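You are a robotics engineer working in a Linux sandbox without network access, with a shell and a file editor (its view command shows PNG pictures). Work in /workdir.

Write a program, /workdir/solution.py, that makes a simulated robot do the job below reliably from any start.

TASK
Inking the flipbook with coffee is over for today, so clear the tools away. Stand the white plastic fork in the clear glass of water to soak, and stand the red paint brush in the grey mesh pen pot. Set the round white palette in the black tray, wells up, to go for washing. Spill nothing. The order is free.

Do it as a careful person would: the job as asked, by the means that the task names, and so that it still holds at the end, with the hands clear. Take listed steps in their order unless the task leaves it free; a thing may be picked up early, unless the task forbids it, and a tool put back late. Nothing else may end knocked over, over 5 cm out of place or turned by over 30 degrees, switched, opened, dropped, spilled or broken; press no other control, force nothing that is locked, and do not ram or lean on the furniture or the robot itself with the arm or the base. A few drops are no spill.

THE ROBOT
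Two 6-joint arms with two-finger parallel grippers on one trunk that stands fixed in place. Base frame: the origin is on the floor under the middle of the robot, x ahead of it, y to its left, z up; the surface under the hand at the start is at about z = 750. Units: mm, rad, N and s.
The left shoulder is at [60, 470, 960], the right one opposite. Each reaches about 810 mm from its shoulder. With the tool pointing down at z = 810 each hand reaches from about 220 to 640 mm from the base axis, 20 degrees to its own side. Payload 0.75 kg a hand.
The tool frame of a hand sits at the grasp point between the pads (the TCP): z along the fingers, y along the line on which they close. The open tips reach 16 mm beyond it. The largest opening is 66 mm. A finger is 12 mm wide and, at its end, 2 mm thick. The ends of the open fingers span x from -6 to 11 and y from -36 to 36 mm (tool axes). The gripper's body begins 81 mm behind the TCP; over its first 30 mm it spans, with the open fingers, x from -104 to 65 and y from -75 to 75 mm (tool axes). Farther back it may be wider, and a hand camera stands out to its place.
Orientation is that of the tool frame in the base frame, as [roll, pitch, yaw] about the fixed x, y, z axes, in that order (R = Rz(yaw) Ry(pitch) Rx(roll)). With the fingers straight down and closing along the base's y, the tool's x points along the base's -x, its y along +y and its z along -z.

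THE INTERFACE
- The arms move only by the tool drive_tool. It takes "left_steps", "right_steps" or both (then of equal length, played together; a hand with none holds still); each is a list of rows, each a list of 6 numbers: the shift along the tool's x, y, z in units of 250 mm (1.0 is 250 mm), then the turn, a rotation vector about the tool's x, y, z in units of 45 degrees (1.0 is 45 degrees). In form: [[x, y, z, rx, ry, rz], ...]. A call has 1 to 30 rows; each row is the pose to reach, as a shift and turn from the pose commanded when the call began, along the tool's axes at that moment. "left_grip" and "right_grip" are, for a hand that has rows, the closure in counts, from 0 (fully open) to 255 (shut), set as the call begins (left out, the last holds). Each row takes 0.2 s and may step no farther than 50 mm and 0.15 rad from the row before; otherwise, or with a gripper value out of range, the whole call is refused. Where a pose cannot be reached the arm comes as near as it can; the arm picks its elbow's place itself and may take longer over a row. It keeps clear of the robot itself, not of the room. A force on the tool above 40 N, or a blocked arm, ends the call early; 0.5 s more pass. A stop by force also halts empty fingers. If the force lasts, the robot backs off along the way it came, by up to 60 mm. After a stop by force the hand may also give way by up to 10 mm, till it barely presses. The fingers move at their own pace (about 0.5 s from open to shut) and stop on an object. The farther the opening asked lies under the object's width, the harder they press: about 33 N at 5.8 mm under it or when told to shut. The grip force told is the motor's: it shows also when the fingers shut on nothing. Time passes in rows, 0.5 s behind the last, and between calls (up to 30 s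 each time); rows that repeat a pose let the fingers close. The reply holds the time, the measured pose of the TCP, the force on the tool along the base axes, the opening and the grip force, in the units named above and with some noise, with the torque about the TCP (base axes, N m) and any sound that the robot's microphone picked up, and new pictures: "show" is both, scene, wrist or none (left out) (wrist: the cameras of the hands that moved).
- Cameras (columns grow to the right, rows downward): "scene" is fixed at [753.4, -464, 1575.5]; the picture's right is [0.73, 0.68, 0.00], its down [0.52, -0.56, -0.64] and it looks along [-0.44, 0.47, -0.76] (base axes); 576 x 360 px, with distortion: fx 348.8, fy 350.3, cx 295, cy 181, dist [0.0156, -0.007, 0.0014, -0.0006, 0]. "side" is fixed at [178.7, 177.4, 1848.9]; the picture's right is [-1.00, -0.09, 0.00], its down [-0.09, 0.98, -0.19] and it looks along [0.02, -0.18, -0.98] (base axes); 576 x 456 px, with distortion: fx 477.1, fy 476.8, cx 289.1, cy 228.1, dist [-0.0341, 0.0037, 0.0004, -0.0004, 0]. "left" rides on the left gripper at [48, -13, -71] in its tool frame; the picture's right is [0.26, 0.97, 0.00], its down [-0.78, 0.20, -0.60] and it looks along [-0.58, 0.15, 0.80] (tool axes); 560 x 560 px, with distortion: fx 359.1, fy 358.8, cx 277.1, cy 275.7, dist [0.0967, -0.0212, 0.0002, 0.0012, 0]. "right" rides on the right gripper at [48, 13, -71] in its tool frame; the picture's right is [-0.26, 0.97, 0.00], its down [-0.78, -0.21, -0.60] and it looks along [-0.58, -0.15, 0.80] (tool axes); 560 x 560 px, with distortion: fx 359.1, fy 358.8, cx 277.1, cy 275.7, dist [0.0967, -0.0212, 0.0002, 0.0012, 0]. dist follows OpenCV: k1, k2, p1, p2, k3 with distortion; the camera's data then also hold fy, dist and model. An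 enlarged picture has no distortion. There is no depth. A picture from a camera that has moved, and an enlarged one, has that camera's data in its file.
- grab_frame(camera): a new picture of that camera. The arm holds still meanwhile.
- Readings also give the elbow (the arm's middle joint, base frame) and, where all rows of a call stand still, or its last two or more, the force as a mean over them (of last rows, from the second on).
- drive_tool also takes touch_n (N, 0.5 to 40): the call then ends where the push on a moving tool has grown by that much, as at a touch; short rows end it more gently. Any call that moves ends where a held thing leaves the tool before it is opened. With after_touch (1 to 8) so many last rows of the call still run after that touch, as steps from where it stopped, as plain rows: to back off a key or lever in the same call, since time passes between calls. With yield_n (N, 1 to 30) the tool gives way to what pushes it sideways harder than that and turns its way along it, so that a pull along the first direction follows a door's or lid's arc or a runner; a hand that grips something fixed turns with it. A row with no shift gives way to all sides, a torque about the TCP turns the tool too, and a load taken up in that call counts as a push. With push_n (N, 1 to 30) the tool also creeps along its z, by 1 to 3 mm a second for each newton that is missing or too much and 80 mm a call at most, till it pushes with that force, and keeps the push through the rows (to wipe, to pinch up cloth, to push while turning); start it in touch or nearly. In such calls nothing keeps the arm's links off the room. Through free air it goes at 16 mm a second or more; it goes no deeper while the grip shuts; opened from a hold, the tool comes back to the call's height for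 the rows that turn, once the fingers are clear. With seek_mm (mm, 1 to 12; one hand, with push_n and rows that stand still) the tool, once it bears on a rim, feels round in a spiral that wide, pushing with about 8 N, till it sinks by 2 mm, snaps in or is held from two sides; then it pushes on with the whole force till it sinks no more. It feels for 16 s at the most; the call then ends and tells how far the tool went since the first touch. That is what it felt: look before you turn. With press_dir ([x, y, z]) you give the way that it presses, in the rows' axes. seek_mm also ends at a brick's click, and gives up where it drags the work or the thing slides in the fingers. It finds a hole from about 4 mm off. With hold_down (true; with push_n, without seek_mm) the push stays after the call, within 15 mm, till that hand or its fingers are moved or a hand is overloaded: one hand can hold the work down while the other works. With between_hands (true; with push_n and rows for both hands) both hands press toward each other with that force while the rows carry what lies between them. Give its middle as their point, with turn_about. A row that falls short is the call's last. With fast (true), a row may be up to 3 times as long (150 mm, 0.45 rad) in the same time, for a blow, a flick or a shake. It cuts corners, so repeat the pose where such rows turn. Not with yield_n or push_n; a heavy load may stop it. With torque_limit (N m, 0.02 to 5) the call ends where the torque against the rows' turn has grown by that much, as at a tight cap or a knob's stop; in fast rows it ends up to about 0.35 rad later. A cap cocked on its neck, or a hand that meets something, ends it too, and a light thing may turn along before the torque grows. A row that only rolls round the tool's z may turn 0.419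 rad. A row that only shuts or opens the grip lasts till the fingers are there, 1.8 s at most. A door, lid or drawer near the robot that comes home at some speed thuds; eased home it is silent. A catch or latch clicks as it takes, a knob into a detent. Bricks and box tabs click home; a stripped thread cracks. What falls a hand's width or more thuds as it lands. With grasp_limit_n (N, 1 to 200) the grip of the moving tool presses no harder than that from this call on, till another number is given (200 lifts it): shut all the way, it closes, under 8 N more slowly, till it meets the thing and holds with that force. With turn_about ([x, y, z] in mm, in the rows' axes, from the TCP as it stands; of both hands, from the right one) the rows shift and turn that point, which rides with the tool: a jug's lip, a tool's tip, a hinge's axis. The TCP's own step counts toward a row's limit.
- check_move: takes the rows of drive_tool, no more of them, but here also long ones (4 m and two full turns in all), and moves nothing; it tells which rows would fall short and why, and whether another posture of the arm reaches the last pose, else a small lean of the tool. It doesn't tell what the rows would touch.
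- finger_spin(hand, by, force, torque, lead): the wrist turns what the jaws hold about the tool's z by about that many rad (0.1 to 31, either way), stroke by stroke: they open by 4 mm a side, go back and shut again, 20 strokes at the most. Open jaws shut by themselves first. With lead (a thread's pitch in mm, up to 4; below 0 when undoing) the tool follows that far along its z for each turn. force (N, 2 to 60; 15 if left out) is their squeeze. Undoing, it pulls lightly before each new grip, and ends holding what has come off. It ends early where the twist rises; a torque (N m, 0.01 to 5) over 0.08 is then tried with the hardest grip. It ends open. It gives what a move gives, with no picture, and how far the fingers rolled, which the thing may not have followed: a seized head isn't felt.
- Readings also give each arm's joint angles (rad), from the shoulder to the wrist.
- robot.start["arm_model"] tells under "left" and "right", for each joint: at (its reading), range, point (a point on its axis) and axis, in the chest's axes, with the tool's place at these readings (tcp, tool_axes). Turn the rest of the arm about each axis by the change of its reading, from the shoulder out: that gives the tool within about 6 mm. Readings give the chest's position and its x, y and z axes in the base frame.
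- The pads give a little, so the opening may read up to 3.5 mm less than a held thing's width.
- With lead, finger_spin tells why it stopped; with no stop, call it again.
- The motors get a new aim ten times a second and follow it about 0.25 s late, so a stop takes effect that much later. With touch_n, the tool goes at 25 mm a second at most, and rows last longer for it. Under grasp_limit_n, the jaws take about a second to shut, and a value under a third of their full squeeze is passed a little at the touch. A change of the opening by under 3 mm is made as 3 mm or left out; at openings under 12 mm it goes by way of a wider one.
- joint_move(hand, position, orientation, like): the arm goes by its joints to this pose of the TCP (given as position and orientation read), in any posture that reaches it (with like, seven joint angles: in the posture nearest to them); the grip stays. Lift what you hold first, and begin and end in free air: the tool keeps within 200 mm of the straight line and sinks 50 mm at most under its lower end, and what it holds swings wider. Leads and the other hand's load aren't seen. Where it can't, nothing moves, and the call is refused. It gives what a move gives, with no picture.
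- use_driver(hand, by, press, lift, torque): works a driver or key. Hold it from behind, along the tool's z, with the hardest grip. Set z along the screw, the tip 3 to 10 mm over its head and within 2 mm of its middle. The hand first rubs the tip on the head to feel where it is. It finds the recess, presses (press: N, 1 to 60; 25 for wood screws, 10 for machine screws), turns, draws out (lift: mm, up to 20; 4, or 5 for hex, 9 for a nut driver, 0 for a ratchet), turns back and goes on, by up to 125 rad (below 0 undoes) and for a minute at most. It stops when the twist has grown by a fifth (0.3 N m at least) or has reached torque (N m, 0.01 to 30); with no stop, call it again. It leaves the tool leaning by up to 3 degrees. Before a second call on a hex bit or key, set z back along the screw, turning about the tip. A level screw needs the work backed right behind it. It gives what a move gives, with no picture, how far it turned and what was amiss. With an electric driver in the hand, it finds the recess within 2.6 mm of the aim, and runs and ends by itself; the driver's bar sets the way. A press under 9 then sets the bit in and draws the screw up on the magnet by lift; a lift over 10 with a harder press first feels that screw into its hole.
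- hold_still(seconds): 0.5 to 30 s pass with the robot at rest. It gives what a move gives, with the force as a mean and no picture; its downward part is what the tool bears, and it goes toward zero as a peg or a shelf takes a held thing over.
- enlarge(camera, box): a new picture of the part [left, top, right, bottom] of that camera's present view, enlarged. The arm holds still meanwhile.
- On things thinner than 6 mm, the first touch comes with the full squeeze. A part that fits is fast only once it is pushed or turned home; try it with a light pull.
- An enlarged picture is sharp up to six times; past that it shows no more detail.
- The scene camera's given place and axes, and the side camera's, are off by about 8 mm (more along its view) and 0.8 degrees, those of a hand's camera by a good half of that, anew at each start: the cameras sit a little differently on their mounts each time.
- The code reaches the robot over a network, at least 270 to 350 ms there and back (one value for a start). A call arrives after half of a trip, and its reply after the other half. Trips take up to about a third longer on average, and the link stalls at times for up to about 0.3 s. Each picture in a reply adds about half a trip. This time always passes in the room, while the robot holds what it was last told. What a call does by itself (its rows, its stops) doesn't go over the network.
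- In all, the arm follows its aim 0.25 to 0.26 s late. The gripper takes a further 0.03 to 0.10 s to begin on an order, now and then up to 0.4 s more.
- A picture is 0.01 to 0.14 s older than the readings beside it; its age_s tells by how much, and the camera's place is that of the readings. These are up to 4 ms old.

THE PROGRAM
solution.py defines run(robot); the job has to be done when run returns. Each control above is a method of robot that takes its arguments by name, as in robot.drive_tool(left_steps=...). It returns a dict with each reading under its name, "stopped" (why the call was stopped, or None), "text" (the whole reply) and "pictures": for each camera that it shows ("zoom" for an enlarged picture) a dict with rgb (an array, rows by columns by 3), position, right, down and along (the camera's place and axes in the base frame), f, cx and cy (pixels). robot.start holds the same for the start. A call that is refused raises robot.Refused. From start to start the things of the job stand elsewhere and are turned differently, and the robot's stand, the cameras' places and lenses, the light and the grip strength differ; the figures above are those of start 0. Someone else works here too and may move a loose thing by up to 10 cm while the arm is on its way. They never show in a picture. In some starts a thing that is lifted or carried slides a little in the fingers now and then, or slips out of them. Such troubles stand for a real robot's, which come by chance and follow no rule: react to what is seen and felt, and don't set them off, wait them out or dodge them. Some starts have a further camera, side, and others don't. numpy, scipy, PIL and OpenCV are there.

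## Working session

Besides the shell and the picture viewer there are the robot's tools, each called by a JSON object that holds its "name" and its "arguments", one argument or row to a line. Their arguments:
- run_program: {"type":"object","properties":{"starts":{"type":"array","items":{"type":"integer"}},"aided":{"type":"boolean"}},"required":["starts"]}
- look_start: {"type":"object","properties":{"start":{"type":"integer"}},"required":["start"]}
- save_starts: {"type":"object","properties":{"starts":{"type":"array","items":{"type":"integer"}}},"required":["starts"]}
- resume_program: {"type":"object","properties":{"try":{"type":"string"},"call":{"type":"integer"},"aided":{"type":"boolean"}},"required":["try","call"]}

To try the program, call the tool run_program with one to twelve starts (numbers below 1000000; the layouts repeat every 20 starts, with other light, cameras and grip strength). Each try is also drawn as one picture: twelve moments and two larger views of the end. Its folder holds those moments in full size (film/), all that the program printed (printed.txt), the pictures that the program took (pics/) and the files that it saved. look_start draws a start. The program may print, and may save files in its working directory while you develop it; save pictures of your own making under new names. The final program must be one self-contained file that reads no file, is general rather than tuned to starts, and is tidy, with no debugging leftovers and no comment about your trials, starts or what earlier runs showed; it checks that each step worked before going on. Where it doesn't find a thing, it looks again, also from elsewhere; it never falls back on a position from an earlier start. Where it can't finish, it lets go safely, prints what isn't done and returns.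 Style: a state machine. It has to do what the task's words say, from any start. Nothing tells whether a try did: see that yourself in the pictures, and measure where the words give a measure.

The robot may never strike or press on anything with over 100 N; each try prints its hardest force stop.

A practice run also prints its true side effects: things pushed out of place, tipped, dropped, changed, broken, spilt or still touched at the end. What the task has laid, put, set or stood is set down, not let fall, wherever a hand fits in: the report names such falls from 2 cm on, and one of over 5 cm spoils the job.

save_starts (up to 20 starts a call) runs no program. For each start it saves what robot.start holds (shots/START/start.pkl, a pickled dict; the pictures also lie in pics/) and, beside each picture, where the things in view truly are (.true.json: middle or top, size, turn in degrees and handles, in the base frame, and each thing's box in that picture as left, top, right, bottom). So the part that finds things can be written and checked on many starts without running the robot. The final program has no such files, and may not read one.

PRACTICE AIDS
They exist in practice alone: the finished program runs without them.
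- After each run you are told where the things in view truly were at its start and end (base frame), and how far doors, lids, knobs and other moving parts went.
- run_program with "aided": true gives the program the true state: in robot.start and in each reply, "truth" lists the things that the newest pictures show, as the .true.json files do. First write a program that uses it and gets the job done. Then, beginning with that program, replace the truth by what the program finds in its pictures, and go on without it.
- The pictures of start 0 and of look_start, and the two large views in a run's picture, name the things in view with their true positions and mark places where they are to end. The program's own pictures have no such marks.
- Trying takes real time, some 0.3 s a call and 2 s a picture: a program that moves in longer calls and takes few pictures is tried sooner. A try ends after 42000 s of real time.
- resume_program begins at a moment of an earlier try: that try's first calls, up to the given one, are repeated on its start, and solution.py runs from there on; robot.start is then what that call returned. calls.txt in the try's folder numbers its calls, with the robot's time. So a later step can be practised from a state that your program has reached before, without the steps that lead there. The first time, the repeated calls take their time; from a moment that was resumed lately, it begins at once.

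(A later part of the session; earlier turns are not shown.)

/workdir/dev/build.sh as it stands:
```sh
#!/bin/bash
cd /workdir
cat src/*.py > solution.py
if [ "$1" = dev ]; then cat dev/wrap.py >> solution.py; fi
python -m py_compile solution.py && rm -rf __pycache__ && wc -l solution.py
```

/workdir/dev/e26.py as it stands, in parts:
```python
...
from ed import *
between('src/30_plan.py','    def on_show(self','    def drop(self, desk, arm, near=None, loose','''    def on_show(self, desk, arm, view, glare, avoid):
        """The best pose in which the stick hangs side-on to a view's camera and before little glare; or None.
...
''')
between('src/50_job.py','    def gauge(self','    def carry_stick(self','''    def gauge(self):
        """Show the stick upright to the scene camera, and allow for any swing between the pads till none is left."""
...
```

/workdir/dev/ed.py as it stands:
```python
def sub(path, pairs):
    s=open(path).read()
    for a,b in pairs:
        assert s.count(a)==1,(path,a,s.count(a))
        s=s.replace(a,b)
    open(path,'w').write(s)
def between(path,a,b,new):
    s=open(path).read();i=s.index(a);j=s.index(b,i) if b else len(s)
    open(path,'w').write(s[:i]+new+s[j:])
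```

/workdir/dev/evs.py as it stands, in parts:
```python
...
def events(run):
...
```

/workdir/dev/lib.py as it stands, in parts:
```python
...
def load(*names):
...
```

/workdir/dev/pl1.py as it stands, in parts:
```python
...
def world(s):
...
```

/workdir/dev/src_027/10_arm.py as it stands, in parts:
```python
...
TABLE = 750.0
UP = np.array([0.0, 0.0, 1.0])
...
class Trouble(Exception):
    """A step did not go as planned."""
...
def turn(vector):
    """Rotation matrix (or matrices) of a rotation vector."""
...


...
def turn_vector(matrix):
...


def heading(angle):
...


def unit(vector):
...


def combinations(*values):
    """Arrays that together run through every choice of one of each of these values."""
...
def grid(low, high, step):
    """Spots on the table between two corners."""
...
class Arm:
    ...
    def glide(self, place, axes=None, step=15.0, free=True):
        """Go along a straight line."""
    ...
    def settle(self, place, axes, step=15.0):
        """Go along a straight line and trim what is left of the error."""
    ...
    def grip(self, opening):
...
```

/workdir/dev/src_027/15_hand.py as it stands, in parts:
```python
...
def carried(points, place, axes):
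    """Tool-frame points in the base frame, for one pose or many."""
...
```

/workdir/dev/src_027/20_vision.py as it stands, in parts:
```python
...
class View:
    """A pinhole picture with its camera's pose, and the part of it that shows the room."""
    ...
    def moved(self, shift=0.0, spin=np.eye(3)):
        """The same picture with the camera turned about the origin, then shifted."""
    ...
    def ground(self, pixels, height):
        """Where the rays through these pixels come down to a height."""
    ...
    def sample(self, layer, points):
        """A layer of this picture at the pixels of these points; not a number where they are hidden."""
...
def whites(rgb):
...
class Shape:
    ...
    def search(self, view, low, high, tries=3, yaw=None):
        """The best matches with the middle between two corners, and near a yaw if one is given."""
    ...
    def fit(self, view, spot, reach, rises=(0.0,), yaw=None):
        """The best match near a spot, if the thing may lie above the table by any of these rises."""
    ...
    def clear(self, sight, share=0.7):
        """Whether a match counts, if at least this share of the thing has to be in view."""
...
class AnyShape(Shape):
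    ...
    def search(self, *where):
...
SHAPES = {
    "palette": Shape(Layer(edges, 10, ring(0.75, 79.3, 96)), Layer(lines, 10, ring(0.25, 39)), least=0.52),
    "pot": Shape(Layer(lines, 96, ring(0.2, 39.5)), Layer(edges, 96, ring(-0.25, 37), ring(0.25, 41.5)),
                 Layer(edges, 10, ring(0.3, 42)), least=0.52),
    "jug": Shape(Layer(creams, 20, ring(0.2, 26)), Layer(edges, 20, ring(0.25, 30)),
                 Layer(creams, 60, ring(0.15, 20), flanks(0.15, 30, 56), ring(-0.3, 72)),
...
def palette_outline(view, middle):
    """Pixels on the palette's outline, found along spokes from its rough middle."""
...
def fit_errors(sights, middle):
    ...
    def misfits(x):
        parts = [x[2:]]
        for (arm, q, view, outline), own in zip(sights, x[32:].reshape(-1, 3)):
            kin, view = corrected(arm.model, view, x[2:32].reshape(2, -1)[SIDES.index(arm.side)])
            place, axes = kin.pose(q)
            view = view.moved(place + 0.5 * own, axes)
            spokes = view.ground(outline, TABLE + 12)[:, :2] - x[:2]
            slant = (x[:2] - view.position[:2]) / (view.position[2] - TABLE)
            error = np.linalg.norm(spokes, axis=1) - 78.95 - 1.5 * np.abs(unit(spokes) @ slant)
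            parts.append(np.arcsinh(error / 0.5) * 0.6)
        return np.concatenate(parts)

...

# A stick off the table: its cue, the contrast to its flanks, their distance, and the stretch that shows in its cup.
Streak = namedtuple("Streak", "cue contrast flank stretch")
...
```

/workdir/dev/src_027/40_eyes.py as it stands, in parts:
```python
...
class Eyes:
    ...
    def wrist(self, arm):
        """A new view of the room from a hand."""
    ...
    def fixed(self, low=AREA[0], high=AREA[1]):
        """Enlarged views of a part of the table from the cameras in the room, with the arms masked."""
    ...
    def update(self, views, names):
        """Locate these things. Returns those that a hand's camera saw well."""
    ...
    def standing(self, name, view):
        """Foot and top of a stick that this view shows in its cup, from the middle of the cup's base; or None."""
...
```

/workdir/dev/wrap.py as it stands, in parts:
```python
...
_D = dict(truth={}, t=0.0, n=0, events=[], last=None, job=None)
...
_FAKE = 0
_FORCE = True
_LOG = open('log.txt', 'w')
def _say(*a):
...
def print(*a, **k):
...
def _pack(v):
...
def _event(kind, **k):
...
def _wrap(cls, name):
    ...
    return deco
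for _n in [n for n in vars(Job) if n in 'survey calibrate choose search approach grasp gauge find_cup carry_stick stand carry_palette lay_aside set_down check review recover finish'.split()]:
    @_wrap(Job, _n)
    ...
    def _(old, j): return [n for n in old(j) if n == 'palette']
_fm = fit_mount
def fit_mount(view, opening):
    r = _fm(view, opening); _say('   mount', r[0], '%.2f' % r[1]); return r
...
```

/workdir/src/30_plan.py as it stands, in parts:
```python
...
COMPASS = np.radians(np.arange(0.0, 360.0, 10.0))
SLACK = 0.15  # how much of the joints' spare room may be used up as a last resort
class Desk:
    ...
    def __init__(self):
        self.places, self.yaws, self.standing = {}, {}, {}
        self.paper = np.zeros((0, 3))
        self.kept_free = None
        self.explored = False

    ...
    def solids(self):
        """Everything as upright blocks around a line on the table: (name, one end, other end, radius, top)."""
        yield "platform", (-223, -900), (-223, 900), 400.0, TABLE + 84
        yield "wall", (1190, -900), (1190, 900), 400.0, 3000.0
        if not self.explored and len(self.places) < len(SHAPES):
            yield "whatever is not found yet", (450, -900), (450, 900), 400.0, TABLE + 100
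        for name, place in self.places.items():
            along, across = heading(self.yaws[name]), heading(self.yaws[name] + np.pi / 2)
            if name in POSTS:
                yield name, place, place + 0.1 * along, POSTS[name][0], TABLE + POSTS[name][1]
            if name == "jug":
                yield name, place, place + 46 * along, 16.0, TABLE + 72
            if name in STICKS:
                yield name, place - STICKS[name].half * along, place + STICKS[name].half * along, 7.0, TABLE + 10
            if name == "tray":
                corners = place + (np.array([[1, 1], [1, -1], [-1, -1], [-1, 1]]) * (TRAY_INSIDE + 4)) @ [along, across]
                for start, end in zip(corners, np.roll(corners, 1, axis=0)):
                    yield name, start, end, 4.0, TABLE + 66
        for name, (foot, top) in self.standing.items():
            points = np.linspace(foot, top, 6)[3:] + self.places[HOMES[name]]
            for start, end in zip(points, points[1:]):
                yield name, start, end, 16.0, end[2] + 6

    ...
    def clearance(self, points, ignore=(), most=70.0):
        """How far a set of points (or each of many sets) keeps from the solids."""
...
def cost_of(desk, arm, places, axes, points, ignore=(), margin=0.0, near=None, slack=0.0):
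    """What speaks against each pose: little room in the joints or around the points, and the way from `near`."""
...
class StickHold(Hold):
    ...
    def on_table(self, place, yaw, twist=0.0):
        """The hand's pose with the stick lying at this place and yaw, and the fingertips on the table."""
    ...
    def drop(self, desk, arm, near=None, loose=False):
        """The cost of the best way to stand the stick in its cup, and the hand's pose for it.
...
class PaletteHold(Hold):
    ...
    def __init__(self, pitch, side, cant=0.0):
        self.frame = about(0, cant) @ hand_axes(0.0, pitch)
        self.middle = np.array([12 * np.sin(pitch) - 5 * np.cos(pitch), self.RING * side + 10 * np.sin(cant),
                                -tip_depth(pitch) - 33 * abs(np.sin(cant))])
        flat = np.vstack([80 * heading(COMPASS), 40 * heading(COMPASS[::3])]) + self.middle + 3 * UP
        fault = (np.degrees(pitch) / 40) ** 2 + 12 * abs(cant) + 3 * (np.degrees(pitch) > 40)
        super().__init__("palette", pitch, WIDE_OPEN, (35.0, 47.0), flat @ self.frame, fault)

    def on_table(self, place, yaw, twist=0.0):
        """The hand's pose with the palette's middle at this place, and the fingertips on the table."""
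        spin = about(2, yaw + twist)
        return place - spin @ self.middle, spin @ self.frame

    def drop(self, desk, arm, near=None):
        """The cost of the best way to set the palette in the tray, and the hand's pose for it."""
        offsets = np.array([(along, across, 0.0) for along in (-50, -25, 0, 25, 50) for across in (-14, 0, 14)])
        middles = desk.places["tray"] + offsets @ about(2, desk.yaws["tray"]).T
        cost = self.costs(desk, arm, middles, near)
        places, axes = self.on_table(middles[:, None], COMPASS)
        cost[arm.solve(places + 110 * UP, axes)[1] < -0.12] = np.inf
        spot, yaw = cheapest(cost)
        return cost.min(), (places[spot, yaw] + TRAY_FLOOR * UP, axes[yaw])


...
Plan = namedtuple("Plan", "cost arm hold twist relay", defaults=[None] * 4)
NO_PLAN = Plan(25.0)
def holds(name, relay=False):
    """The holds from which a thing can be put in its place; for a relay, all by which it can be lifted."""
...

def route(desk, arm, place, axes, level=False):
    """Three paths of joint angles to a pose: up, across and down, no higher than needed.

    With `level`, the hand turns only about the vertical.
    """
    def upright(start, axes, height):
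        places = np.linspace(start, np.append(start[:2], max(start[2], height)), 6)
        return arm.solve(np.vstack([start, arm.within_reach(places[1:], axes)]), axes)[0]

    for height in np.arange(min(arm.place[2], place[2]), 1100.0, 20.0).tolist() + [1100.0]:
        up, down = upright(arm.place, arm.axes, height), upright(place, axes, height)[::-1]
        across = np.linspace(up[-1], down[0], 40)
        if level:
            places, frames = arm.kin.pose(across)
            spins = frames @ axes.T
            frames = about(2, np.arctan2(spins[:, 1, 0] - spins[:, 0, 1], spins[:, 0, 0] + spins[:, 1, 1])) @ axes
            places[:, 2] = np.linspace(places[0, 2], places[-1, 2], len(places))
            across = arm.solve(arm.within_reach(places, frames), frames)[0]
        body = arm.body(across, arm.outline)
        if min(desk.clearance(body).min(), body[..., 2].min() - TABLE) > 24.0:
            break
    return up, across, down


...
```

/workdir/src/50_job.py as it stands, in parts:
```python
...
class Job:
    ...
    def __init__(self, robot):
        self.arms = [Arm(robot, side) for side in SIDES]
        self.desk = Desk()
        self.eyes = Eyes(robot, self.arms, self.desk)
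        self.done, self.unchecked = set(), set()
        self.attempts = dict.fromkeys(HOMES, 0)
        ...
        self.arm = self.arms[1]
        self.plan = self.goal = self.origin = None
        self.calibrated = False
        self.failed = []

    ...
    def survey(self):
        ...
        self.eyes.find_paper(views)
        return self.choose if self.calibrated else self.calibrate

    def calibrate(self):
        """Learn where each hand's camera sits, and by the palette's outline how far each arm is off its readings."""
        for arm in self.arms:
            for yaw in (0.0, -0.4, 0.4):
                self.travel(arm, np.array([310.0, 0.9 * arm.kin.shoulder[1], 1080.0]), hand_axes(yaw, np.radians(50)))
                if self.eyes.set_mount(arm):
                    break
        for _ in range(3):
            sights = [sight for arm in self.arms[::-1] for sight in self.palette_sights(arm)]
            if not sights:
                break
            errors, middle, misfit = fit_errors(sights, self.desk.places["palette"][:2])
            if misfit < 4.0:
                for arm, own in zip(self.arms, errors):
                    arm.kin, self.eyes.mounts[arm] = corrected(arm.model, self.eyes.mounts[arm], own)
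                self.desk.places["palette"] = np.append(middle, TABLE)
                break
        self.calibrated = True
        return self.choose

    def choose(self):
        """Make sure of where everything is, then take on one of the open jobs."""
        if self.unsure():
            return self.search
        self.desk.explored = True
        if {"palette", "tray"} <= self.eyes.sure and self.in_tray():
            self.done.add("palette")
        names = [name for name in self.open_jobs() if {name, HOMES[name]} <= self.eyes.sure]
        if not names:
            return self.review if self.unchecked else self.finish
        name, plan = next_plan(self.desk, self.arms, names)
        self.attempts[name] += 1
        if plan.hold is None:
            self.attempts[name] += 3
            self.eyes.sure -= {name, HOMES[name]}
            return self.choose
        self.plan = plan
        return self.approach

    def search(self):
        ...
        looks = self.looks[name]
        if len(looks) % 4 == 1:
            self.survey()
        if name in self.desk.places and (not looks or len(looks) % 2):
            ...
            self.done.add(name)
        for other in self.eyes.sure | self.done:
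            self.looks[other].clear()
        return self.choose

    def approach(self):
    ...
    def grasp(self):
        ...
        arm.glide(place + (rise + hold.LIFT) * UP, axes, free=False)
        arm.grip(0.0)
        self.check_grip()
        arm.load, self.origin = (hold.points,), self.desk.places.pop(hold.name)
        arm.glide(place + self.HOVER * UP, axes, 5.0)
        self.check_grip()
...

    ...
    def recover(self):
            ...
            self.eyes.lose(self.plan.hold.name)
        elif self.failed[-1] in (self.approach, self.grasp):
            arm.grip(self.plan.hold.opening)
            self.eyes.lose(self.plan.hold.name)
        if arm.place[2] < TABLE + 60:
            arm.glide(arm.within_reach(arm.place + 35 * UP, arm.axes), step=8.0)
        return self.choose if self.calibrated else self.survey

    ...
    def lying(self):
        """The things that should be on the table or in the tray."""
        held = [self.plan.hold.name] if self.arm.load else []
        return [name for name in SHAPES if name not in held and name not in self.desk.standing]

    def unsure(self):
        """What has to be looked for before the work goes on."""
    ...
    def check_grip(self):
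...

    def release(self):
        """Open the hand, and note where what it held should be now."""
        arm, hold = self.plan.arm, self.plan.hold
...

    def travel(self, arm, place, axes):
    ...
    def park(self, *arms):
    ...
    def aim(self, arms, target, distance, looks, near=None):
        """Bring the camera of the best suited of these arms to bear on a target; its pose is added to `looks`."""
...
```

```bash
cd /workdir && python - <<'EOF'
import glob,re,collections
C=collections.Counter()
for f in sorted(glob.glob('runs/02[0-8]_*/log.txt')):
    name=None
    for l in open(f):
        m=re.search(r'#\d+ GRASP (\w+)',l)
        if m: name=m.group(1); C[name,'grasps']+=1
        m=re.search(r"!! In '(\w+)'.*(left the tool|not held well)",l)
        if m: C[name,m.group(1)+' '+m.group(2)]+=1
for k in sorted(C): print(k,C[k])
EOF
grep -n "" runs/028_start235/log.txt | sed -n '30,50p' | cut -c1-140; ls runs/028_start235/film | head -20; sed -n '/^class Shape/,/^def fit_mount/p' src/20_vision.py
```

```text
('brush', 'carry_stick left the tool') 1
('brush', 'gauge left the tool') 1
('brush', 'grasps') 70
('fork', 'carry_stick left the tool') 1
('fork', 'gauge left the tool') 1
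('fork', 'grasp left the tool') 4
('fork', 'grasp not held well') 4
('fork', 'grasps') 90
('fork', 'lay_aside left the tool') 1
('fork', 'stand left the tool') 1
('palette', 'carry_palette left the tool') 5
('palette', 'grasp left the tool') 3
('palette', 'grasp not held well') 2
('palette', 'grasps') 113
('palette', 'lay_aside left the tool') 1
('palette', 'set_down left the tool') 1
30: 298.5 #82 SEARCH palette
31: 304.0 #84    see le for(-1,-1/0)* unsure pal cpu 3.5
32: 304.0 #84 SEARCH palette
33: 304.0 #84 SURVEY 
34: 316.9 #94    see sc+si  unsure pal cpu 3.2
35: 334.5 #97    see le  unsure pal cpu 3.3
36: 334.5 #97 SEARCH palette
37: 357.1 #102    see ri  unsure pal cpu 2.4
38: 357.1 #102 SEARCH palette
39: 380.5 #107    see le  unsure pal cpu 3.5
40: 380.5 #107 SEARCH palette
41: 401.4 #111    see le  unsure pal cpu 3.3
42: 401.4 #111 SEARCH palette
43: 401.4 #111 SURVEY 
44: 415.4 #121    see sc+si  unsure pal cpu 3.2
45: 434.1 #124    see le  unsure pal cpu 3.7
46: 434.1 #124 SEARCH palette
47: 458.0 #129    see ri jug(-1,14)* unsure pal cpu 2.2
48: 458.0 #129 SEARCH palette
49: 476.1 #133    see le  unsure pal cpu 3.7
50: 476.1 #133 SEARCH palette
00_0s.png
01_58s.png
02_82s.png
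03_110s.png
04_149s.png
05_201s.png
06_249s.png
07_315s.png
08_398s.png
09_494s.png
10_633s.png
11_776s.png
class Shape:
    """How a thing looks from above; `least` is the match that counts as seeing it."""

    def __init__(self, *layers, least, yaws=1, cell=3):
        self.layers, self.least, self.cell = layers, least, cell
        self.yaws = np.arange(yaws) * 2 * np.pi / yaws
        self.radius = cell * int(max(np.abs(layer.spots).max() for layer in layers) / cell + 6)

    def search(self, view, low, high, tries=3, yaw=None):
        """The best matches with the middle between two corners, and near a yaw if one is given."""
        yaws = self.yaws if yaw is None else self.yaws[np.cos(self.yaws - yaw) > 0.96]
        corner = np.floor(low) - self.radius
        size = self.cell * ((high - low) // self.cell + 1).astype(int) + 2 * self.radius
        plans = {height: view.plan(height, corner, size) for height in {layer.height for layer in self.layers}}
        if not any(seen.any() for _, seen in plans.values()):
            return []
        masks = [plans[layer.height][1] for layer in self.layers]
        fields = [(layer.cue(plans[layer.height][0]) * mask).astype(np.complex64)
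                  for layer, mask in zip(self.layers, masks)]
        scores = sum(self.sweep(layer, field, yaws) for layer, field in zip(self.layers, fields))
        found = []
        for _ in range(tries):
            turned, row, column = np.unravel_index(scores.argmax(), scores.shape)
            alike = np.cos(yaws - yaws[turned]) > 0.5
            scores[alike, max(row - 4, 0):row + 5, max(column - 4, 0):column + 5] = -1.0
            spot = self.cell * (column + 1j * row) + (self.radius + self.cell // 2) * (1 + 1j)
            match, share, spot, yaw = self.refine(fields, masks, spot, yaws[turned])
            found.append(Sight(match, share, spot.real + corner[0], spot.imag + corner[1], yaw))
        return sorted(found, reverse=True)

    def fit(self, view, spot, reach, rises=(0.0,), yaw=None):
        """The best match near a spot, if the thing may lie above the table by any of these rises."""
        sights = [(self.worth(sight) - 0.0003 * rise ** 2, sight) for rise in rises
                  for sight in self.search(view.moved(-rise * UP), spot - reach, spot + reach, 1, yaw)]
        return max(sights)[1] if sights else None

    def worth(self, sight):
        """How much a match speaks for the thing, or against it if below zero."""
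        return sight.match - self.least * sight.share

    def clear(self, sight, share=0.7):
        """Whether a match counts, if at least this share of the thing has to be in view."""
        return sight.match > self.least * max(sight.share, share)

    def sweep(self, layer, field, yaws):
        """A layer's match in each cell and at each yaw."""
        shrink, fine = 1 / self.cell, np.dstack([field.real, field.imag])
        coarse = cv2.resize(fine, None, fx=shrink, fy=shrink, interpolation=cv2.INTER_AREA)
        half, scores = self.radius // self.cell, []
        for spots, wants in zip(*layer.turned(yaws)):
            kernel = np.zeros((2 * half + 1, 2 * half + 1), np.complex64)
            np.add.at(kernel, self.index(spots * shrink + half * (1 + 1j)), wants)
            scores.append(cv2.matchTemplate(coarse, np.dstack([kernel.real, kernel.imag]), cv2.TM_CCORR))
        return np.array(scores)

    def refine(self, fields, masks, spot, yaw):
        """The best match within a few millimetres and a step of yaw."""
        steps = np.arange(-self.cell - 2, self.cell + 3)
        middles = (spot + steps + 1j * steps[:, None]).reshape(-1, 1, 1)
        yaws = yaw + (np.linspace(-1.25, 1.25, 11) * self.yaws[1] if len(self.yaws) > 1 else np.zeros(1))
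        match = shown = whole = 0.0
        for layer, field, mask in zip(self.layers, fields, masks):
            spots, wants = layer.turned(yaws)
            at = self.index(middles + spots)
            match = match + (field[at] * wants.conj()).real.sum(-1)
            shown = shown + (mask[at] * np.abs(wants)).sum(-1)
            whole += np.abs(layer.wants).sum()
        best = np.unravel_index(match.argmax(), match.shape)
        return match[best], shown[best] / whole, middles[best[0], 0, 0], yaws[best[1]]

    @staticmethod
    def index(spots):
        return np.rint(spots.imag).astype(int), np.rint(spots.real).astype(int)


class AnyShape(Shape):
    """A thing that looks like one of several shapes."""

    def __init__(self, *shapes, least):
        self.shapes, self.least = shapes, least

    def search(self, *where):
        return sorted((sight for shape in self.shapes for sight in shape.search(*where)), reverse=True)


def fork_shape(roll=0.0, slant=0.0):
    """The fork, rolled about its length and with its tines raised by a slant."""
    along, half, arch = np.array([
        (-76, 0, 2), (-75, 3, 2), (-72, 5.5, 2), (-66, 6.5, 3), (-40, 5.6, 6), (-15, 4.5, 9), (5, 3.6, 9),
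        (16, 3.8, 7), (24, 8, 5), (32, 10.8, 3), (45, 11, 2), (58, 10, 4), (70, 9, 8)]).T
    along = np.r_[along[::-1], along[1:]]
    section = np.r_[-half[::-1], half[1:]] + 1j * (np.r_[arch[::-1], arch[1:]] - 5.5)
    section = section * np.exp(1j * roll) + 1j * slant * along
    corners = (along + 1j * section.real)[::1 if np.cos(roll) > 0 else -1]
    heights = (section.imag - section.imag.min())[::1 if np.cos(roll) > 0 else -1]
    levels, whole = (heights[1:] + heights[:-1]) // 10, np.abs(np.diff(corners)).sum()
    return Shape(*(Layer(edges, 5 * level + 3, *(chain(abs(b - a) / whole, a, b) for a, b in zip(
        corners[:-1][levels == level], corners[1:][levels == level]))) for level in set(levels)), least=0.72, yaws=90)


SHAPES = {
    "palette": Shape(Layer(edges, 10, ring(0.75, 79.3, 96)), Layer(lines, 10, ring(0.25, 39)), least=0.52),
    "pot": Shape(Layer(lines, 96, ring(0.2, 39.5)), Layer(edges, 96, ring(-0.25, 37), ring(0.25, 41.5)),
                 Layer(edges, 10, ring(0.3, 42)), least=0.52),
    "jug": Shape(Layer(creams, 20, ring(0.2, 26)), Layer(edges, 20, ring(0.25, 30)),
                 Layer(creams, 60, ring(0.15, 20), flanks(0.15, 30, 56), ring(-0.3, 72)),
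                 Layer(creams, 79, ring(0.1, 21)), Layer(lines, 79, ring(0.15, 22)), least=0.5, yaws=24),
    "glass": Shape(Layer(lines, 91, ring(0.6, 39.5, 80)), Layer(edges, 47, ring(0.25, 34.3)),
                   Layer(lines, 6, ring(0.15, 35)), least=0.4),
    "tray": Shape(Layer(bands, 65, flanks(0.55, -166 + 126j, 171 + 126j, 171), flanks(0.1, -171 + 100j, -171 + 124j),
                        flanks(-0.03, -215 + 126j, -180 + 126j), flanks(-0.03, 180 + 126j, 215 + 126j),
                        flanks(-0.04, 171 + 135j, 171 + 170j)),
                  Layer(bands, 5, flanks(0.1, -169, -169 + 95j), flanks(0.25, -150 - 109j, 150 + 109j)),
                  least=0.55, yaws=120, cell=5),
    "fork": fork_shape(),
    "brush": Shape(Layer(reds, 3, flanks(0.6, -38, 80), flanks(-0.6, -50 + 8j, 74 + 8j), flanks(-0.1, 95, 108),
                         flanks(0.2, -50.5, -38.5, step=1.5), flanks(-0.3, -64.5, -51.5, step=1.5)),
                   Layer(lines, 3, flanks(0.2, -88 + 2j, -52 + 2.5j)), least=0.55, yaws=120),
}
FALLEN_FORK = AnyShape(fork_shape(), fork_shape(np.pi, 0.07), fork_shape(2.2), fork_shape(-2.2), least=0.62)


def fit_mount(view, opening):
```

```bash
cd /workdir && python - <<'EOF'
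import pickle,numpy as np,cv2
ev=pickle.load(open('runs/028_start235/events.pkl','rb'))
ups=[e for e in ev if e['kind']=='update' and e['t']>296]
T=np.array([532,197,822.]);ims=[]
for e in ups:
    for c,v in e['views'].items():
        rgb,seen,K,p,R=v; x=K@(R.T@(T-p)); u=x[:2]/x[2]
        if x[2]>0 and 60<u[0]<rgb.shape[1]-60 and 60<u[1]<rgb.shape[0]-60:
            r=int(K[0,0]*170/x[2]); M=np.array([[150/r,0,150-u[0]*150/r],[0,150/r,150-u[1]*150/r]])
            im=cv2.warpAffine(rgb,M,(300,300)); cv2.putText(im,'%s %d'%(c,e['t']),(3,14),0,.5,(255,255,0)); ims.append(im)
ims=ims[:6]; print(len(ims), ups[-1]['truth']['palette'])
cv2.imwrite('/tmp/rim.png',np.vstack([np.hstack(ims[:3]),np.hstack((ims[3:]+ims)[:3])])[...,::-1])
EOF
for f in runs/02[0-7]_*/log.txt; do grep -A6 "In 'carry_palette'.*left the tool" $f | grep -m1 "TRUTH palette" | cut -c1-130; grep -B1 "In 'carry_palette'.*left the tool" $f | head -1 | sed -e 's/.*None//' ; done
```

```text
6 {'name': 'paint palette', 'centre': [532.0, 197.0, 822.0], 'size': [159.0, 159.0, 14.0], 'yaw': 75.0, 'tilt': 0, 'foot_top_z': [815.0, 829.0], 't': 761.0}
 [549.5, 244.0, 872.6] [ 1.7 -1.2  0.6] w 0.0
 [410.5, -2.2, 848.1] [-0.3  1.2 -0.3] w 0.0
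 [413.1, 12.3, 843.8] [ 2.6 -3.8  0.6] w 0.0
 [589.4, 170.8, 865.3] [ 3.1 -1.7  0.7] w 0.0
```

View /tmp/rim.png

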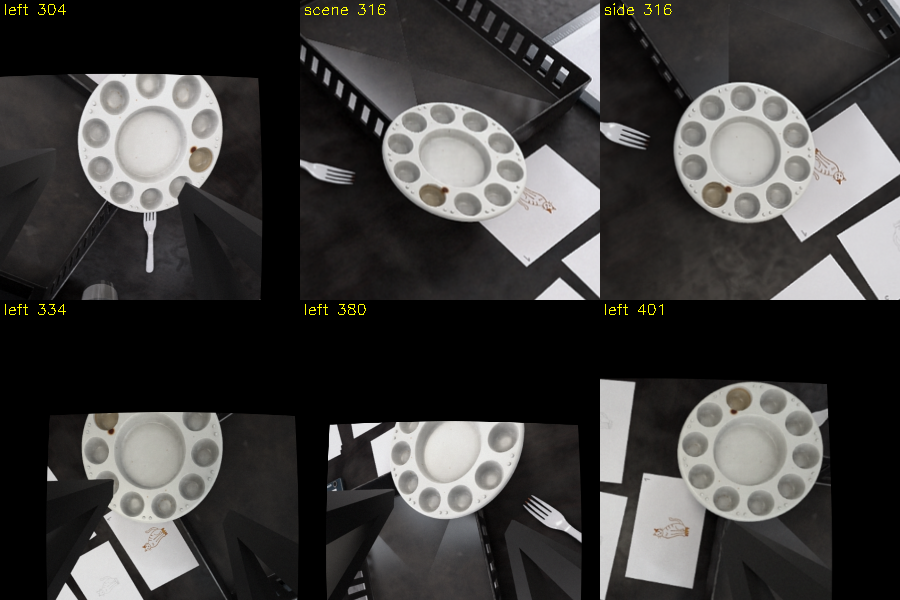

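```bash
cd /workdir
sed -n '/    def moved/,/^def edges/p' src/20_vision.py; sed -n '/^def palette_outline/,/^def corrected/p' src/20_vision.py;  sed -n '/^def whites/,/^def [a-z]*(/p' src/20_vision.py
```

```text
    def moved(self, shift=0.0, spin=np.eye(3)):
        """The same picture with the camera turned about the origin, then shifted."""
        return View(self.rgb, self.seen.copy(), self.lens, spin @ self.position + shift, spin @ self.axes)

    def seen_from(self, arm):
        """The same view in a hand's tool frame."""
        return self.moved(-arm.place).moved(spin=arm.axes.T)

    def pixels(self, points):
        local = (points - self.position) @ self.axes @ self.lens.T
        return local[..., :2] / np.maximum(local[..., 2:], 1.0)

    def ground(self, pixels, height):
        """Where the rays through these pixels come down to a height."""
        rays = np.insert(pixels, 2, 1.0, axis=-1) @ np.linalg.inv(self.lens).T @ self.axes.T
        return self.position + rays * ((height - self.position[2]) / rays[..., 2])[..., None]

    def sample(self, layer, points):
        """A layer of this picture at the pixels of these points; not a number where they are hidden."""
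        spots = np.clip(np.rint(self.pixels(points)), -1, self.seen.shape[::-1]).astype(int) + 1
        return np.pad(np.where(self.seen, layer, np.nan), 1, constant_values=np.nan)[spots[..., 1], spots[..., 0]]

    def hide(self, points, margin):
        """Mask what lies behind the hull of these points."""
        points = np.vstack([points + margin * way for way in np.vstack([np.eye(3), -np.eye(3)])])
        cv2.fillConvexPoly(self.seen, cv2.convexHull(np.clip(self.pixels(points), -1e4, 1e4).astype(np.int32)), 0)

    def plan(self, height, corner, size):
        """The level plane at a height as seen from here, a pixel a millimetre: colours, and where they count."""
        origin = np.append(corner, height) - self.position
        warp = self.lens @ self.axes.T @ np.column_stack([[1, 0, 0], [0, 1, 0], origin])
        blur = 0.4 * self.lens[0, 0] / np.linalg.norm(origin + np.append(size, 0) / 2)
        rgb = cv2.GaussianBlur(self.rgb, (0, 0), blur) if blur > 0.5 else self.rgb
        rgb, seen = (cv2.warpPerspective(layer, warp, size.tolist(), flags=cv2.INTER_LINEAR | cv2.WARP_INVERSE_MAP)
                     for layer in (rgb, self.seen))
        x, y = np.arange(size[0]), np.arange(size[1])[:, None]
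        steep = np.hypot(x + origin[0], y + origin[1]) < -2.6 * origin[2]
        seen[~steep | (warp[2, 0] * x + warp[2, 1] * y + warp[2, 2] < 1.0)] = 0
        return rgb, cv2.erode(seen, np.ones((7, 7), np.uint8))


def slope(layer, blur):
    layer = cv2.GaussianBlur(layer, (0, 0), blur)
    return cv2.Sobel(layer, -1, 1, 0, scale=0.125) + 1j * cv2.Sobel(layer, -1, 0, 1, scale=0.125)


def smooth(field, blur):
    return cv2.GaussianBlur(field.real, (0, 0), blur) + 1j * cv2.GaussianBlur(field.imag, (0, 0), blur)


def edges(rgb):
def palette_outline(view, middle):
    """Pixels on the palette's outline, found along spokes from its rough middle."""
    corner = np.floor(middle) - 110
    rgb, seen = view.plan(TABLE + 10, corner, np.array([220, 220]))
    radii, ways = np.arange(64, 97, 0.25), ring(1, 1, 120)[1]
    spots = complex(*(middle - corner)) + ways[:, None] * radii
    maps = spots.real.astype(np.float32), spots.imag.astype(np.float32)
    light = cv2.remap(cv2.GaussianBlur(rgb.mean(-1), (0, 0), 0.7), *maps, cv2.INTER_LINEAR)
    drop = np.log(light[:, :-12] + 60) - np.log(light[:, 12:] + 60)
    edge = (light[:, 4:-8] - light[:, 8:-4]) * (drop > 0.8 * drop.max(1, keepdims=True))
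    clear = (drop.max(1) > 0.5) & cv2.remap(seen, *maps, cv2.INTER_NEAREST).all(1)
    spots = (spots[np.arange(len(spots)), edge.argmax(1) + 6] + complex(*corner))[clear]
    return view.pixels(np.column_stack([spots.real, spots.imag, np.full(len(spots), TABLE + 10)]))


def corrected(model, view, errors):
def whites(rgb):
    return np.log(rgb.min(-1) + 12)


def creams(rgb):
```

```bash
cd /workdir && cp -r src dev/src_028 && python - <<'EOF'
import sys; sys.path.insert(0,'dev')
from ed import *
sub('src/20_vision.py',[
("""            view = view.moved(place + 0.5 * own, axes)
            spokes = view.ground(outline, TABLE + 12)[:, :2] - x[:2]
            slant = (x[:2] - view.position[:2]) / (view.position[2] - TABLE)
            error = np.linalg.norm(spokes, axis=1) - 78.95 - 1.5 * np.abs(unit(spokes) @ slant)
            parts.append(np.arcsinh(error / 0.5) * 0.6)
""","""            parts.append(outline_misfits(view.moved(place + 0.5 * own, axes), outline, x[:2]))
"""),
("def corrected(model, view, errors):",'''def outline_misfits(view, outline, middle):
    """How far these pixels are from the outline of a palette on the table, in spreads; strays count for little."""
    spokes = view.ground(outline, TABLE + 12)[:, :2] - middle
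    slant = (middle - view.position[:2]) / (view.position[2] - TABLE)
    error = np.linalg.norm(spokes, axis=1) - 78.95 - 1.5 * np.abs(unit(spokes) @ slant)
    return np.arcsinh(error / 0.5) * 0.6


def corrected(model, view, errors):'''),
("# A stick off the table: its cue",'''# A palette that may lean on something or lie on top of it: the middle of its underside, and how it is tilted.
Perch = namedtuple("Perch", "place tilt")


def rough_perch(views, spot, reach):
    """The likeliest pose of the palette near a spot: where the views show a light disc against the dark."""
    ways, slopes = combinations(np.radians(np.arange(0, 360, 15)), np.radians([24, 32, 40, 48, 56]))
    tilts = turn(np.vstack([slopes[:, None] * heading(ways), np.zeros((4, 3))]))
    heights = np.r_[78 * np.sin(slopes), 0, 65, 80, 95]
    spots, spokes = grid(spot - reach, spot + reach, 8.0), heading(np.arange(24) * np.pi / 12)
    rings = np.array([71 * spokes, 88 * spokes]) + 12 * UP
    scores = np.zeros((len(tilts), len(spots)))
    for view in views:
        light = whites(cv2.GaussianBlur(view.rgb, (0, 0), 1.5))
        for score, tilt, height in zip(scores, tilts, heights):
            inner, outer = view.sample(light, (rings @ tilt.T)[:, None] + (spots + height * UP)[:, None])
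            score += np.nan_to_num(np.clip(inner - outer, 0, 0.7), nan=0.25).mean(1)
    pose, spot = np.unravel_index(scores.argmax(), scores.shape)
    return Perch(spots[spot] + heights[pose] * UP, tilts[pose])


def fine_perch(views, perch):
    """A rough pose fitted to the palette's outline in a hand's views, best in the last; None if they do not show it."""
    def levelled(view, perch, off=0.0):
        return view.moved(off - perch.place).moved(TABLE * UP, perch.tilt.T)

    def shifted(x):
        return Perch(perch.place + x[:3], turn([x[3] / 80, x[4] / 80, 0.0]) @ perch.tilt)

    def misfits(x):
        offs = 2.0 * np.append(x[5:], np.zeros(3)).reshape(-1, 3)
        return np.concatenate([x[:5] / 20, x[5:]] + [outline_misfits(levelled(view, shifted(x), off), outline, origin)
                                                     for view, off, outline in zip(views, offs, outlines)])

    origin, shape = np.zeros(2), SHAPES["palette"]
    for _ in range(3):
        outlines = [palette_outline(levelled(view, perch), origin) for view in views]
        perch = shifted(least_squares(misfits, np.zeros(2 + 3 * len(views))).x)
    sights = [shape.fit(levelled(view, perch), origin, 6.0) for view in views]
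    return perch if sum(bool(sight) and shape.clear(sight, 0.5) for sight in sights) > 1 else None


# A stick off the table: its cue'''),
])
sub('src/30_plan.py',[
("        self.kept_free = None\n","        self.kept_free = self.perch = None\n"),
("""        for name, (foot, top) in self.standing.items():
""","""        if self.perch:
            place, tilt = self.perch
            yield "palette", place, place + 0.1, 80.0, place[2] + 14 + 80 * np.hypot(*tilt[2, :2])
        for name, (foot, top) in self.standing.items():
"""),
("""        return place - spin @ self.middle, spin @ self.frame

""","""        return place - spin @ self.middle, spin @ self.frame

    def at_perch(self, perch, twist, height):
        \"\"\"The hand's pose with the fingertips so high over the underside of a perched palette.\"\"\"
        place, axes = self.on_table(height * UP, 0.0, twist)
        return perch.place + place @ perch.tilt.T, perch.tilt @ axes

    def off_perch(self, perch, twist):
        \"\"\"The hand's pose with the palette level, just over its perch.\"\"\"
        return self.on_table(np.append(perch.place[:2], max(perch.place[2], TABLE + 66) + 26), 0.0, twist)

"""),
("def route(desk, arm, place, axes, level=False):",'''def plan_rescue(desk, arms):
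    """The best plan to take the palette off its perch."""
    best = NO_PLAN
    for arm in arms:
        for hold in holds("palette")[:16]:
            hand, poses = arm.hand(hold.opening), [hold.at_perch(desk.perch, COMPASS, height) for height in (3.0, 45.0)]
            cost = sum(cost_of(desk, arm, *pose, hand, ["palette"], slack=SLACK)
                       for pose in poses + [hold.off_perch(desk.perch, COMPASS)]) / 2
            cost += np.exp((TABLE + 8 - carried(hand, *poses[0])[..., 2].min(1)) / 3)
            cost += hold.fault + min(hold.drop(desk, arm)[0], 3.0)
            best = min(best, Plan(cost.min(), arm, hold, COMPASS[cost.argmin()]), key=lambda plan: plan.cost)
    return best


def route(desk, arm, place, axes, level=False):'''),
])
sub('src/50_job.py',[
("""        if self.unsure():
            return self.search
        self.desk.explored = True
""","""        for name in self.eyes.sure | self.done:
            self.looks[name].clear()
        if self.unsure():
            return self.search
        self.desk.explored = True
"""),
("""        if len(looks) % 4 == 1:
""","""        if name == "palette" and name in self.eyes.lost and (self.desk.perch or len(looks) % 8 == 0):
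            return self.examine
        if len(looks) % 4 == 1:
"""),
("""        for other in self.eyes.sure | self.done:
            self.looks[other].clear()
        return self.choose
""",'''        return self.choose

    def examine(self):
        """See how the palette lies after a mishap: it may have caught on the tray's rim or on a cup."""
        self.park(*self.arms)
        spot, looks = self.desk.places["palette"], []
        far = [view.moved(-self.eyes.error(camera, "palette"))
               for camera, view in self.eyes.fixed(spot - 220, spot + 220).items()]
        self.desk.perch = rough_perch(far, spot, 150.0)
        self.views = [self.eyes.wrist(self.aim(self.arms, self.desk.perch.place, 320.0, looks)) for _ in range(3)]
        self.desk.perch = fine_perch(self.views, rough_perch(far + self.views, self.desk.perch.place, 80.0))
        self.looks["palette"].append(looks[-1])
        if self.desk.perch:
            self.desk.places["palette"] = np.append(self.desk.perch.place[:2], TABLE)
            if self.desk.perch.place[2] > TABLE + 20:
                return self.rescue
        self.desk.perch = None
        self.eyes.update({self.arm.side: self.views[-1]}, self.lying())
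        return self.choose

    def rescue(self):
        """Take the palette from its perch by sight alone, since it would not bear a push, and turn it level."""
        self.attempts["palette"] += 1
        plan = plan_rescue(self.desk, self.arms)
        if plan.hold is None:
            self.attempts["palette"] += 3
            return self.choose
        self.plan, (_, arm, hold, twist, _) = plan, plan
        self.park(*(other for other in self.arms if other is not arm))
        self.travel(arm, *hold.at_perch(self.desk.perch, twist, 45.0))
        arm.grip(hold.opening)
        perch = fine_perch(self.views + [self.eyes.wrist(arm)], self.desk.perch)
        if not perch or np.linalg.norm(perch.place - self.desk.perch.place) > 20.0:
            raise Trouble("the palette is not under the hand")
        arm.settle(*hold.at_perch(perch, twist, 26.0), 8.0)
        arm.glide(*hold.at_perch(perch, twist, hold.LIFT + 1.0), 3.0, free=False)
        self.unchecked = set(self.done)
        self.take()
        self.desk.perch = None
        arm.glide(*hold.off_perch(perch, twist), 5.0)
        self.check_grip()
        return self.carry_palette
'''),
("""        arm.grip(0.0)
        self.check_grip()
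        arm.load, self.origin = (hold.points,), self.desk.places.pop(hold.name)
""","""        self.take()
"""),
("""    def release(self):
""","""    def take(self):
        arm, hold = self.plan.arm, self.plan.hold
        arm.grip(0.0)
        self.check_grip()
        arm.load, self.origin = (hold.points,), self.desk.places.pop(hold.name)

    def release(self):
"""),
("        self.plan = self.goal = self.origin = None\n","        self.plan = self.goal = self.origin = self.views = None\n"),
("elif self.failed[-1] in (self.approach, self.grasp):","elif self.failed[-1] in (self.approach, self.grasp, self.rescue) and self.plan:"),
("        if arm.place[2] < TABLE + 60:\n","        if arm.place[2] < TABLE + 60 or self.failed[-1] == self.rescue:\n"),
("""        held = [self.plan.hold.name] if self.arm.load else []
        return [name for name in SHAPES if name not in held and name not in self.desk.standing]
""","""        aloft = [self.plan.hold.name] if self.arm.load else ["palette"] if self.desk.perch else []
        return [name for name in SHAPES if name not in aloft and name not in self.desk.standing]
"""),
])
sub('src/30_plan.py',[("12 * abs(cant) + 3 * (np.degrees(pitch) > 40)","12 * abs(cant) + 5 * (np.degrees(pitch) > 40)")])
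EOF
cat > dev/pe1.py <<'EOF'
from lib import *
g=load('10_','15_','20_','30_'); globals().update(g)
np.set_printoptions(precision=1,suppress=True,linewidth=200)
ev=pickle.load(open('runs/028_start235/events.pkl','rb'))
ups=[e for e in ev if e['kind']=='update' and e['t']>296]
V=lambda v:View(v[0].astype(np.float32),*v[1:])
e=[e for e in ups if 'scene' in e['views']][0]
far=[V(v).moved(-e['errors'][c].get('palette',0)) for c,v in e['views'].items()]
spot=e['places']['palette'];print(spot)
t=time.time();p=rough_perch(far,spot,150.);print(p.place,np.degrees(turn_vector(p.tilt)),time.time()-t)
p1=rough_perch(far[:1],spot,150.);print(p1.place,np.degrees(turn_vector(p1.tilt)))
near=[V(e['views']['left']) for e in ups if int(e['t']) in (304,334,401)]
t=time.time();p=rough_perch(far+near,p.place,80.);print(p.place,np.degrees(turn_vector(p.tilt)),time.time()-t)
t=time.time();p=fine_perch(near,p);print(p.place,np.degrees(turn_vector(p.tilt)),time.time()-t,'true 532 197 815')
import pl1
d,arms=pl1.world(15);d.perch=p;d.places['palette']=p.place*[1,1,0]+750*UP
t=time.time();q=pl1.plan_rescue(d,arms);print(q.cost,q.arm.side,np.degrees([q.hold.pitch,q.twist]),time.time()-t)
EOF
OMP_NUM_THREADS=1 python dev/pe1.py; awk 'length>120' src/*.py
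```

```text
[522.3 218.9 750. ]
[532.3 196.9 815. ] [0. 0. 0.] 1.4602839946746826
[540.3 188.9 830. ] [0. 0. 0.]
[532.3 196.9 815. ] [0. 0. 0.] 1.525041103363037
[534.6 200.  813.9] [-0.1 -0.1  0. ] 0.2168903350830078 true 532 197 815
0.2874744390642916 left [ 0. 60.] 0.8343830108642578
```

```bash
cd /workdir && python - <<'EOF'
import sys; sys.path.insert(0,'dev')
from ed import *
sub('dev/wrap.py',[("_FORCE = True\n","_FORCE = False\n_DROP = 3\n"),
("'survey calibrate choose search approach","'survey calibrate choose search examine rescue approach"),
("_fm = fit_mount\n","""if _DROP:
    @_wrap(Job, 'open_jobs')
    def _(old, j): return [n for n in old(j) if n == 'palette']
    @_wrap(Job, 'carry_palette')
    def _(old, j):
        k = _D['drops'] = _D.get('drops', 0) + 1
        if k > _DROP: return old(j)
        rng = _D.setdefault('rng', np.random.default_rng(int(abs(j.arms[0].q[0]) * 1e5))); arm, hold, d = j.plan.arm, j.plan.hold, j.desk
        for _ in range(200):
            off = rng.uniform(-50, 15 + 12 * k)
            mid = d.places['tray'] + ([rng.uniform(20, 185), -124 + off, 0] if rng.random() < .7 else [169 - off, rng.uniform(-130, 0), 0])
            pl, ax = hold.on_table(mid + 92 * UP, COMPASS); c = cost_of(d, arm, pl, ax, arm.outline, (), 10.0, arm.q)
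            if c.min() < 2 and d.clearance(mid[None], ['tray', 'fork', 'brush'], 200.) > 110: break
        j.travel(arm, pl[c.argmin()], ax[c.argmin()]); arm.grip(60.0); load, arm.load = arm.load, (); j.eyes.robot.hold_still(seconds=2); arm.grip(0.0); arm.load = load
        t = _D['truth']['palette']; _say('DROP at', (mid - d.places['tray'])[:2], '->', t['centre'], 'tilt', t['tilt'], 'w', arm.width)
        raise Trouble('dropped on purpose')
_fp = fine_perch
def fine_perch(views, perch):
    r = _fp(views, perch); t = _D['truth'].get('palette'); f = lambda p: p and '%s tilt %.0f' % ((p.place + 7 * p.tilt[:, 2] - (t['centre'] if t else 0)).round(), np.degrees(np.arccos(min(p.tilt[2, 2], 1))))
    _event('perch', views=[_pack(v) for v in views], rough=tuple(perch), fine=r and tuple(r)); _say('   perch rough', f(perch), 'fine', f(r), 'true', t and (t['centre'], t['tilt'])); return r
_pr = plan_rescue
def plan_rescue(desk, arms):
    p = _pr(desk, arms); _say('   plan %.1f' % p.cost, p.hold and (p.arm.side, round(np.degrees(p.hold.pitch)), round(np.degrees(p.twist)))); return p
_fm = fit_mount
""")])
EOF
dev/build.sh dev
```

```text
1962 solution.py
```

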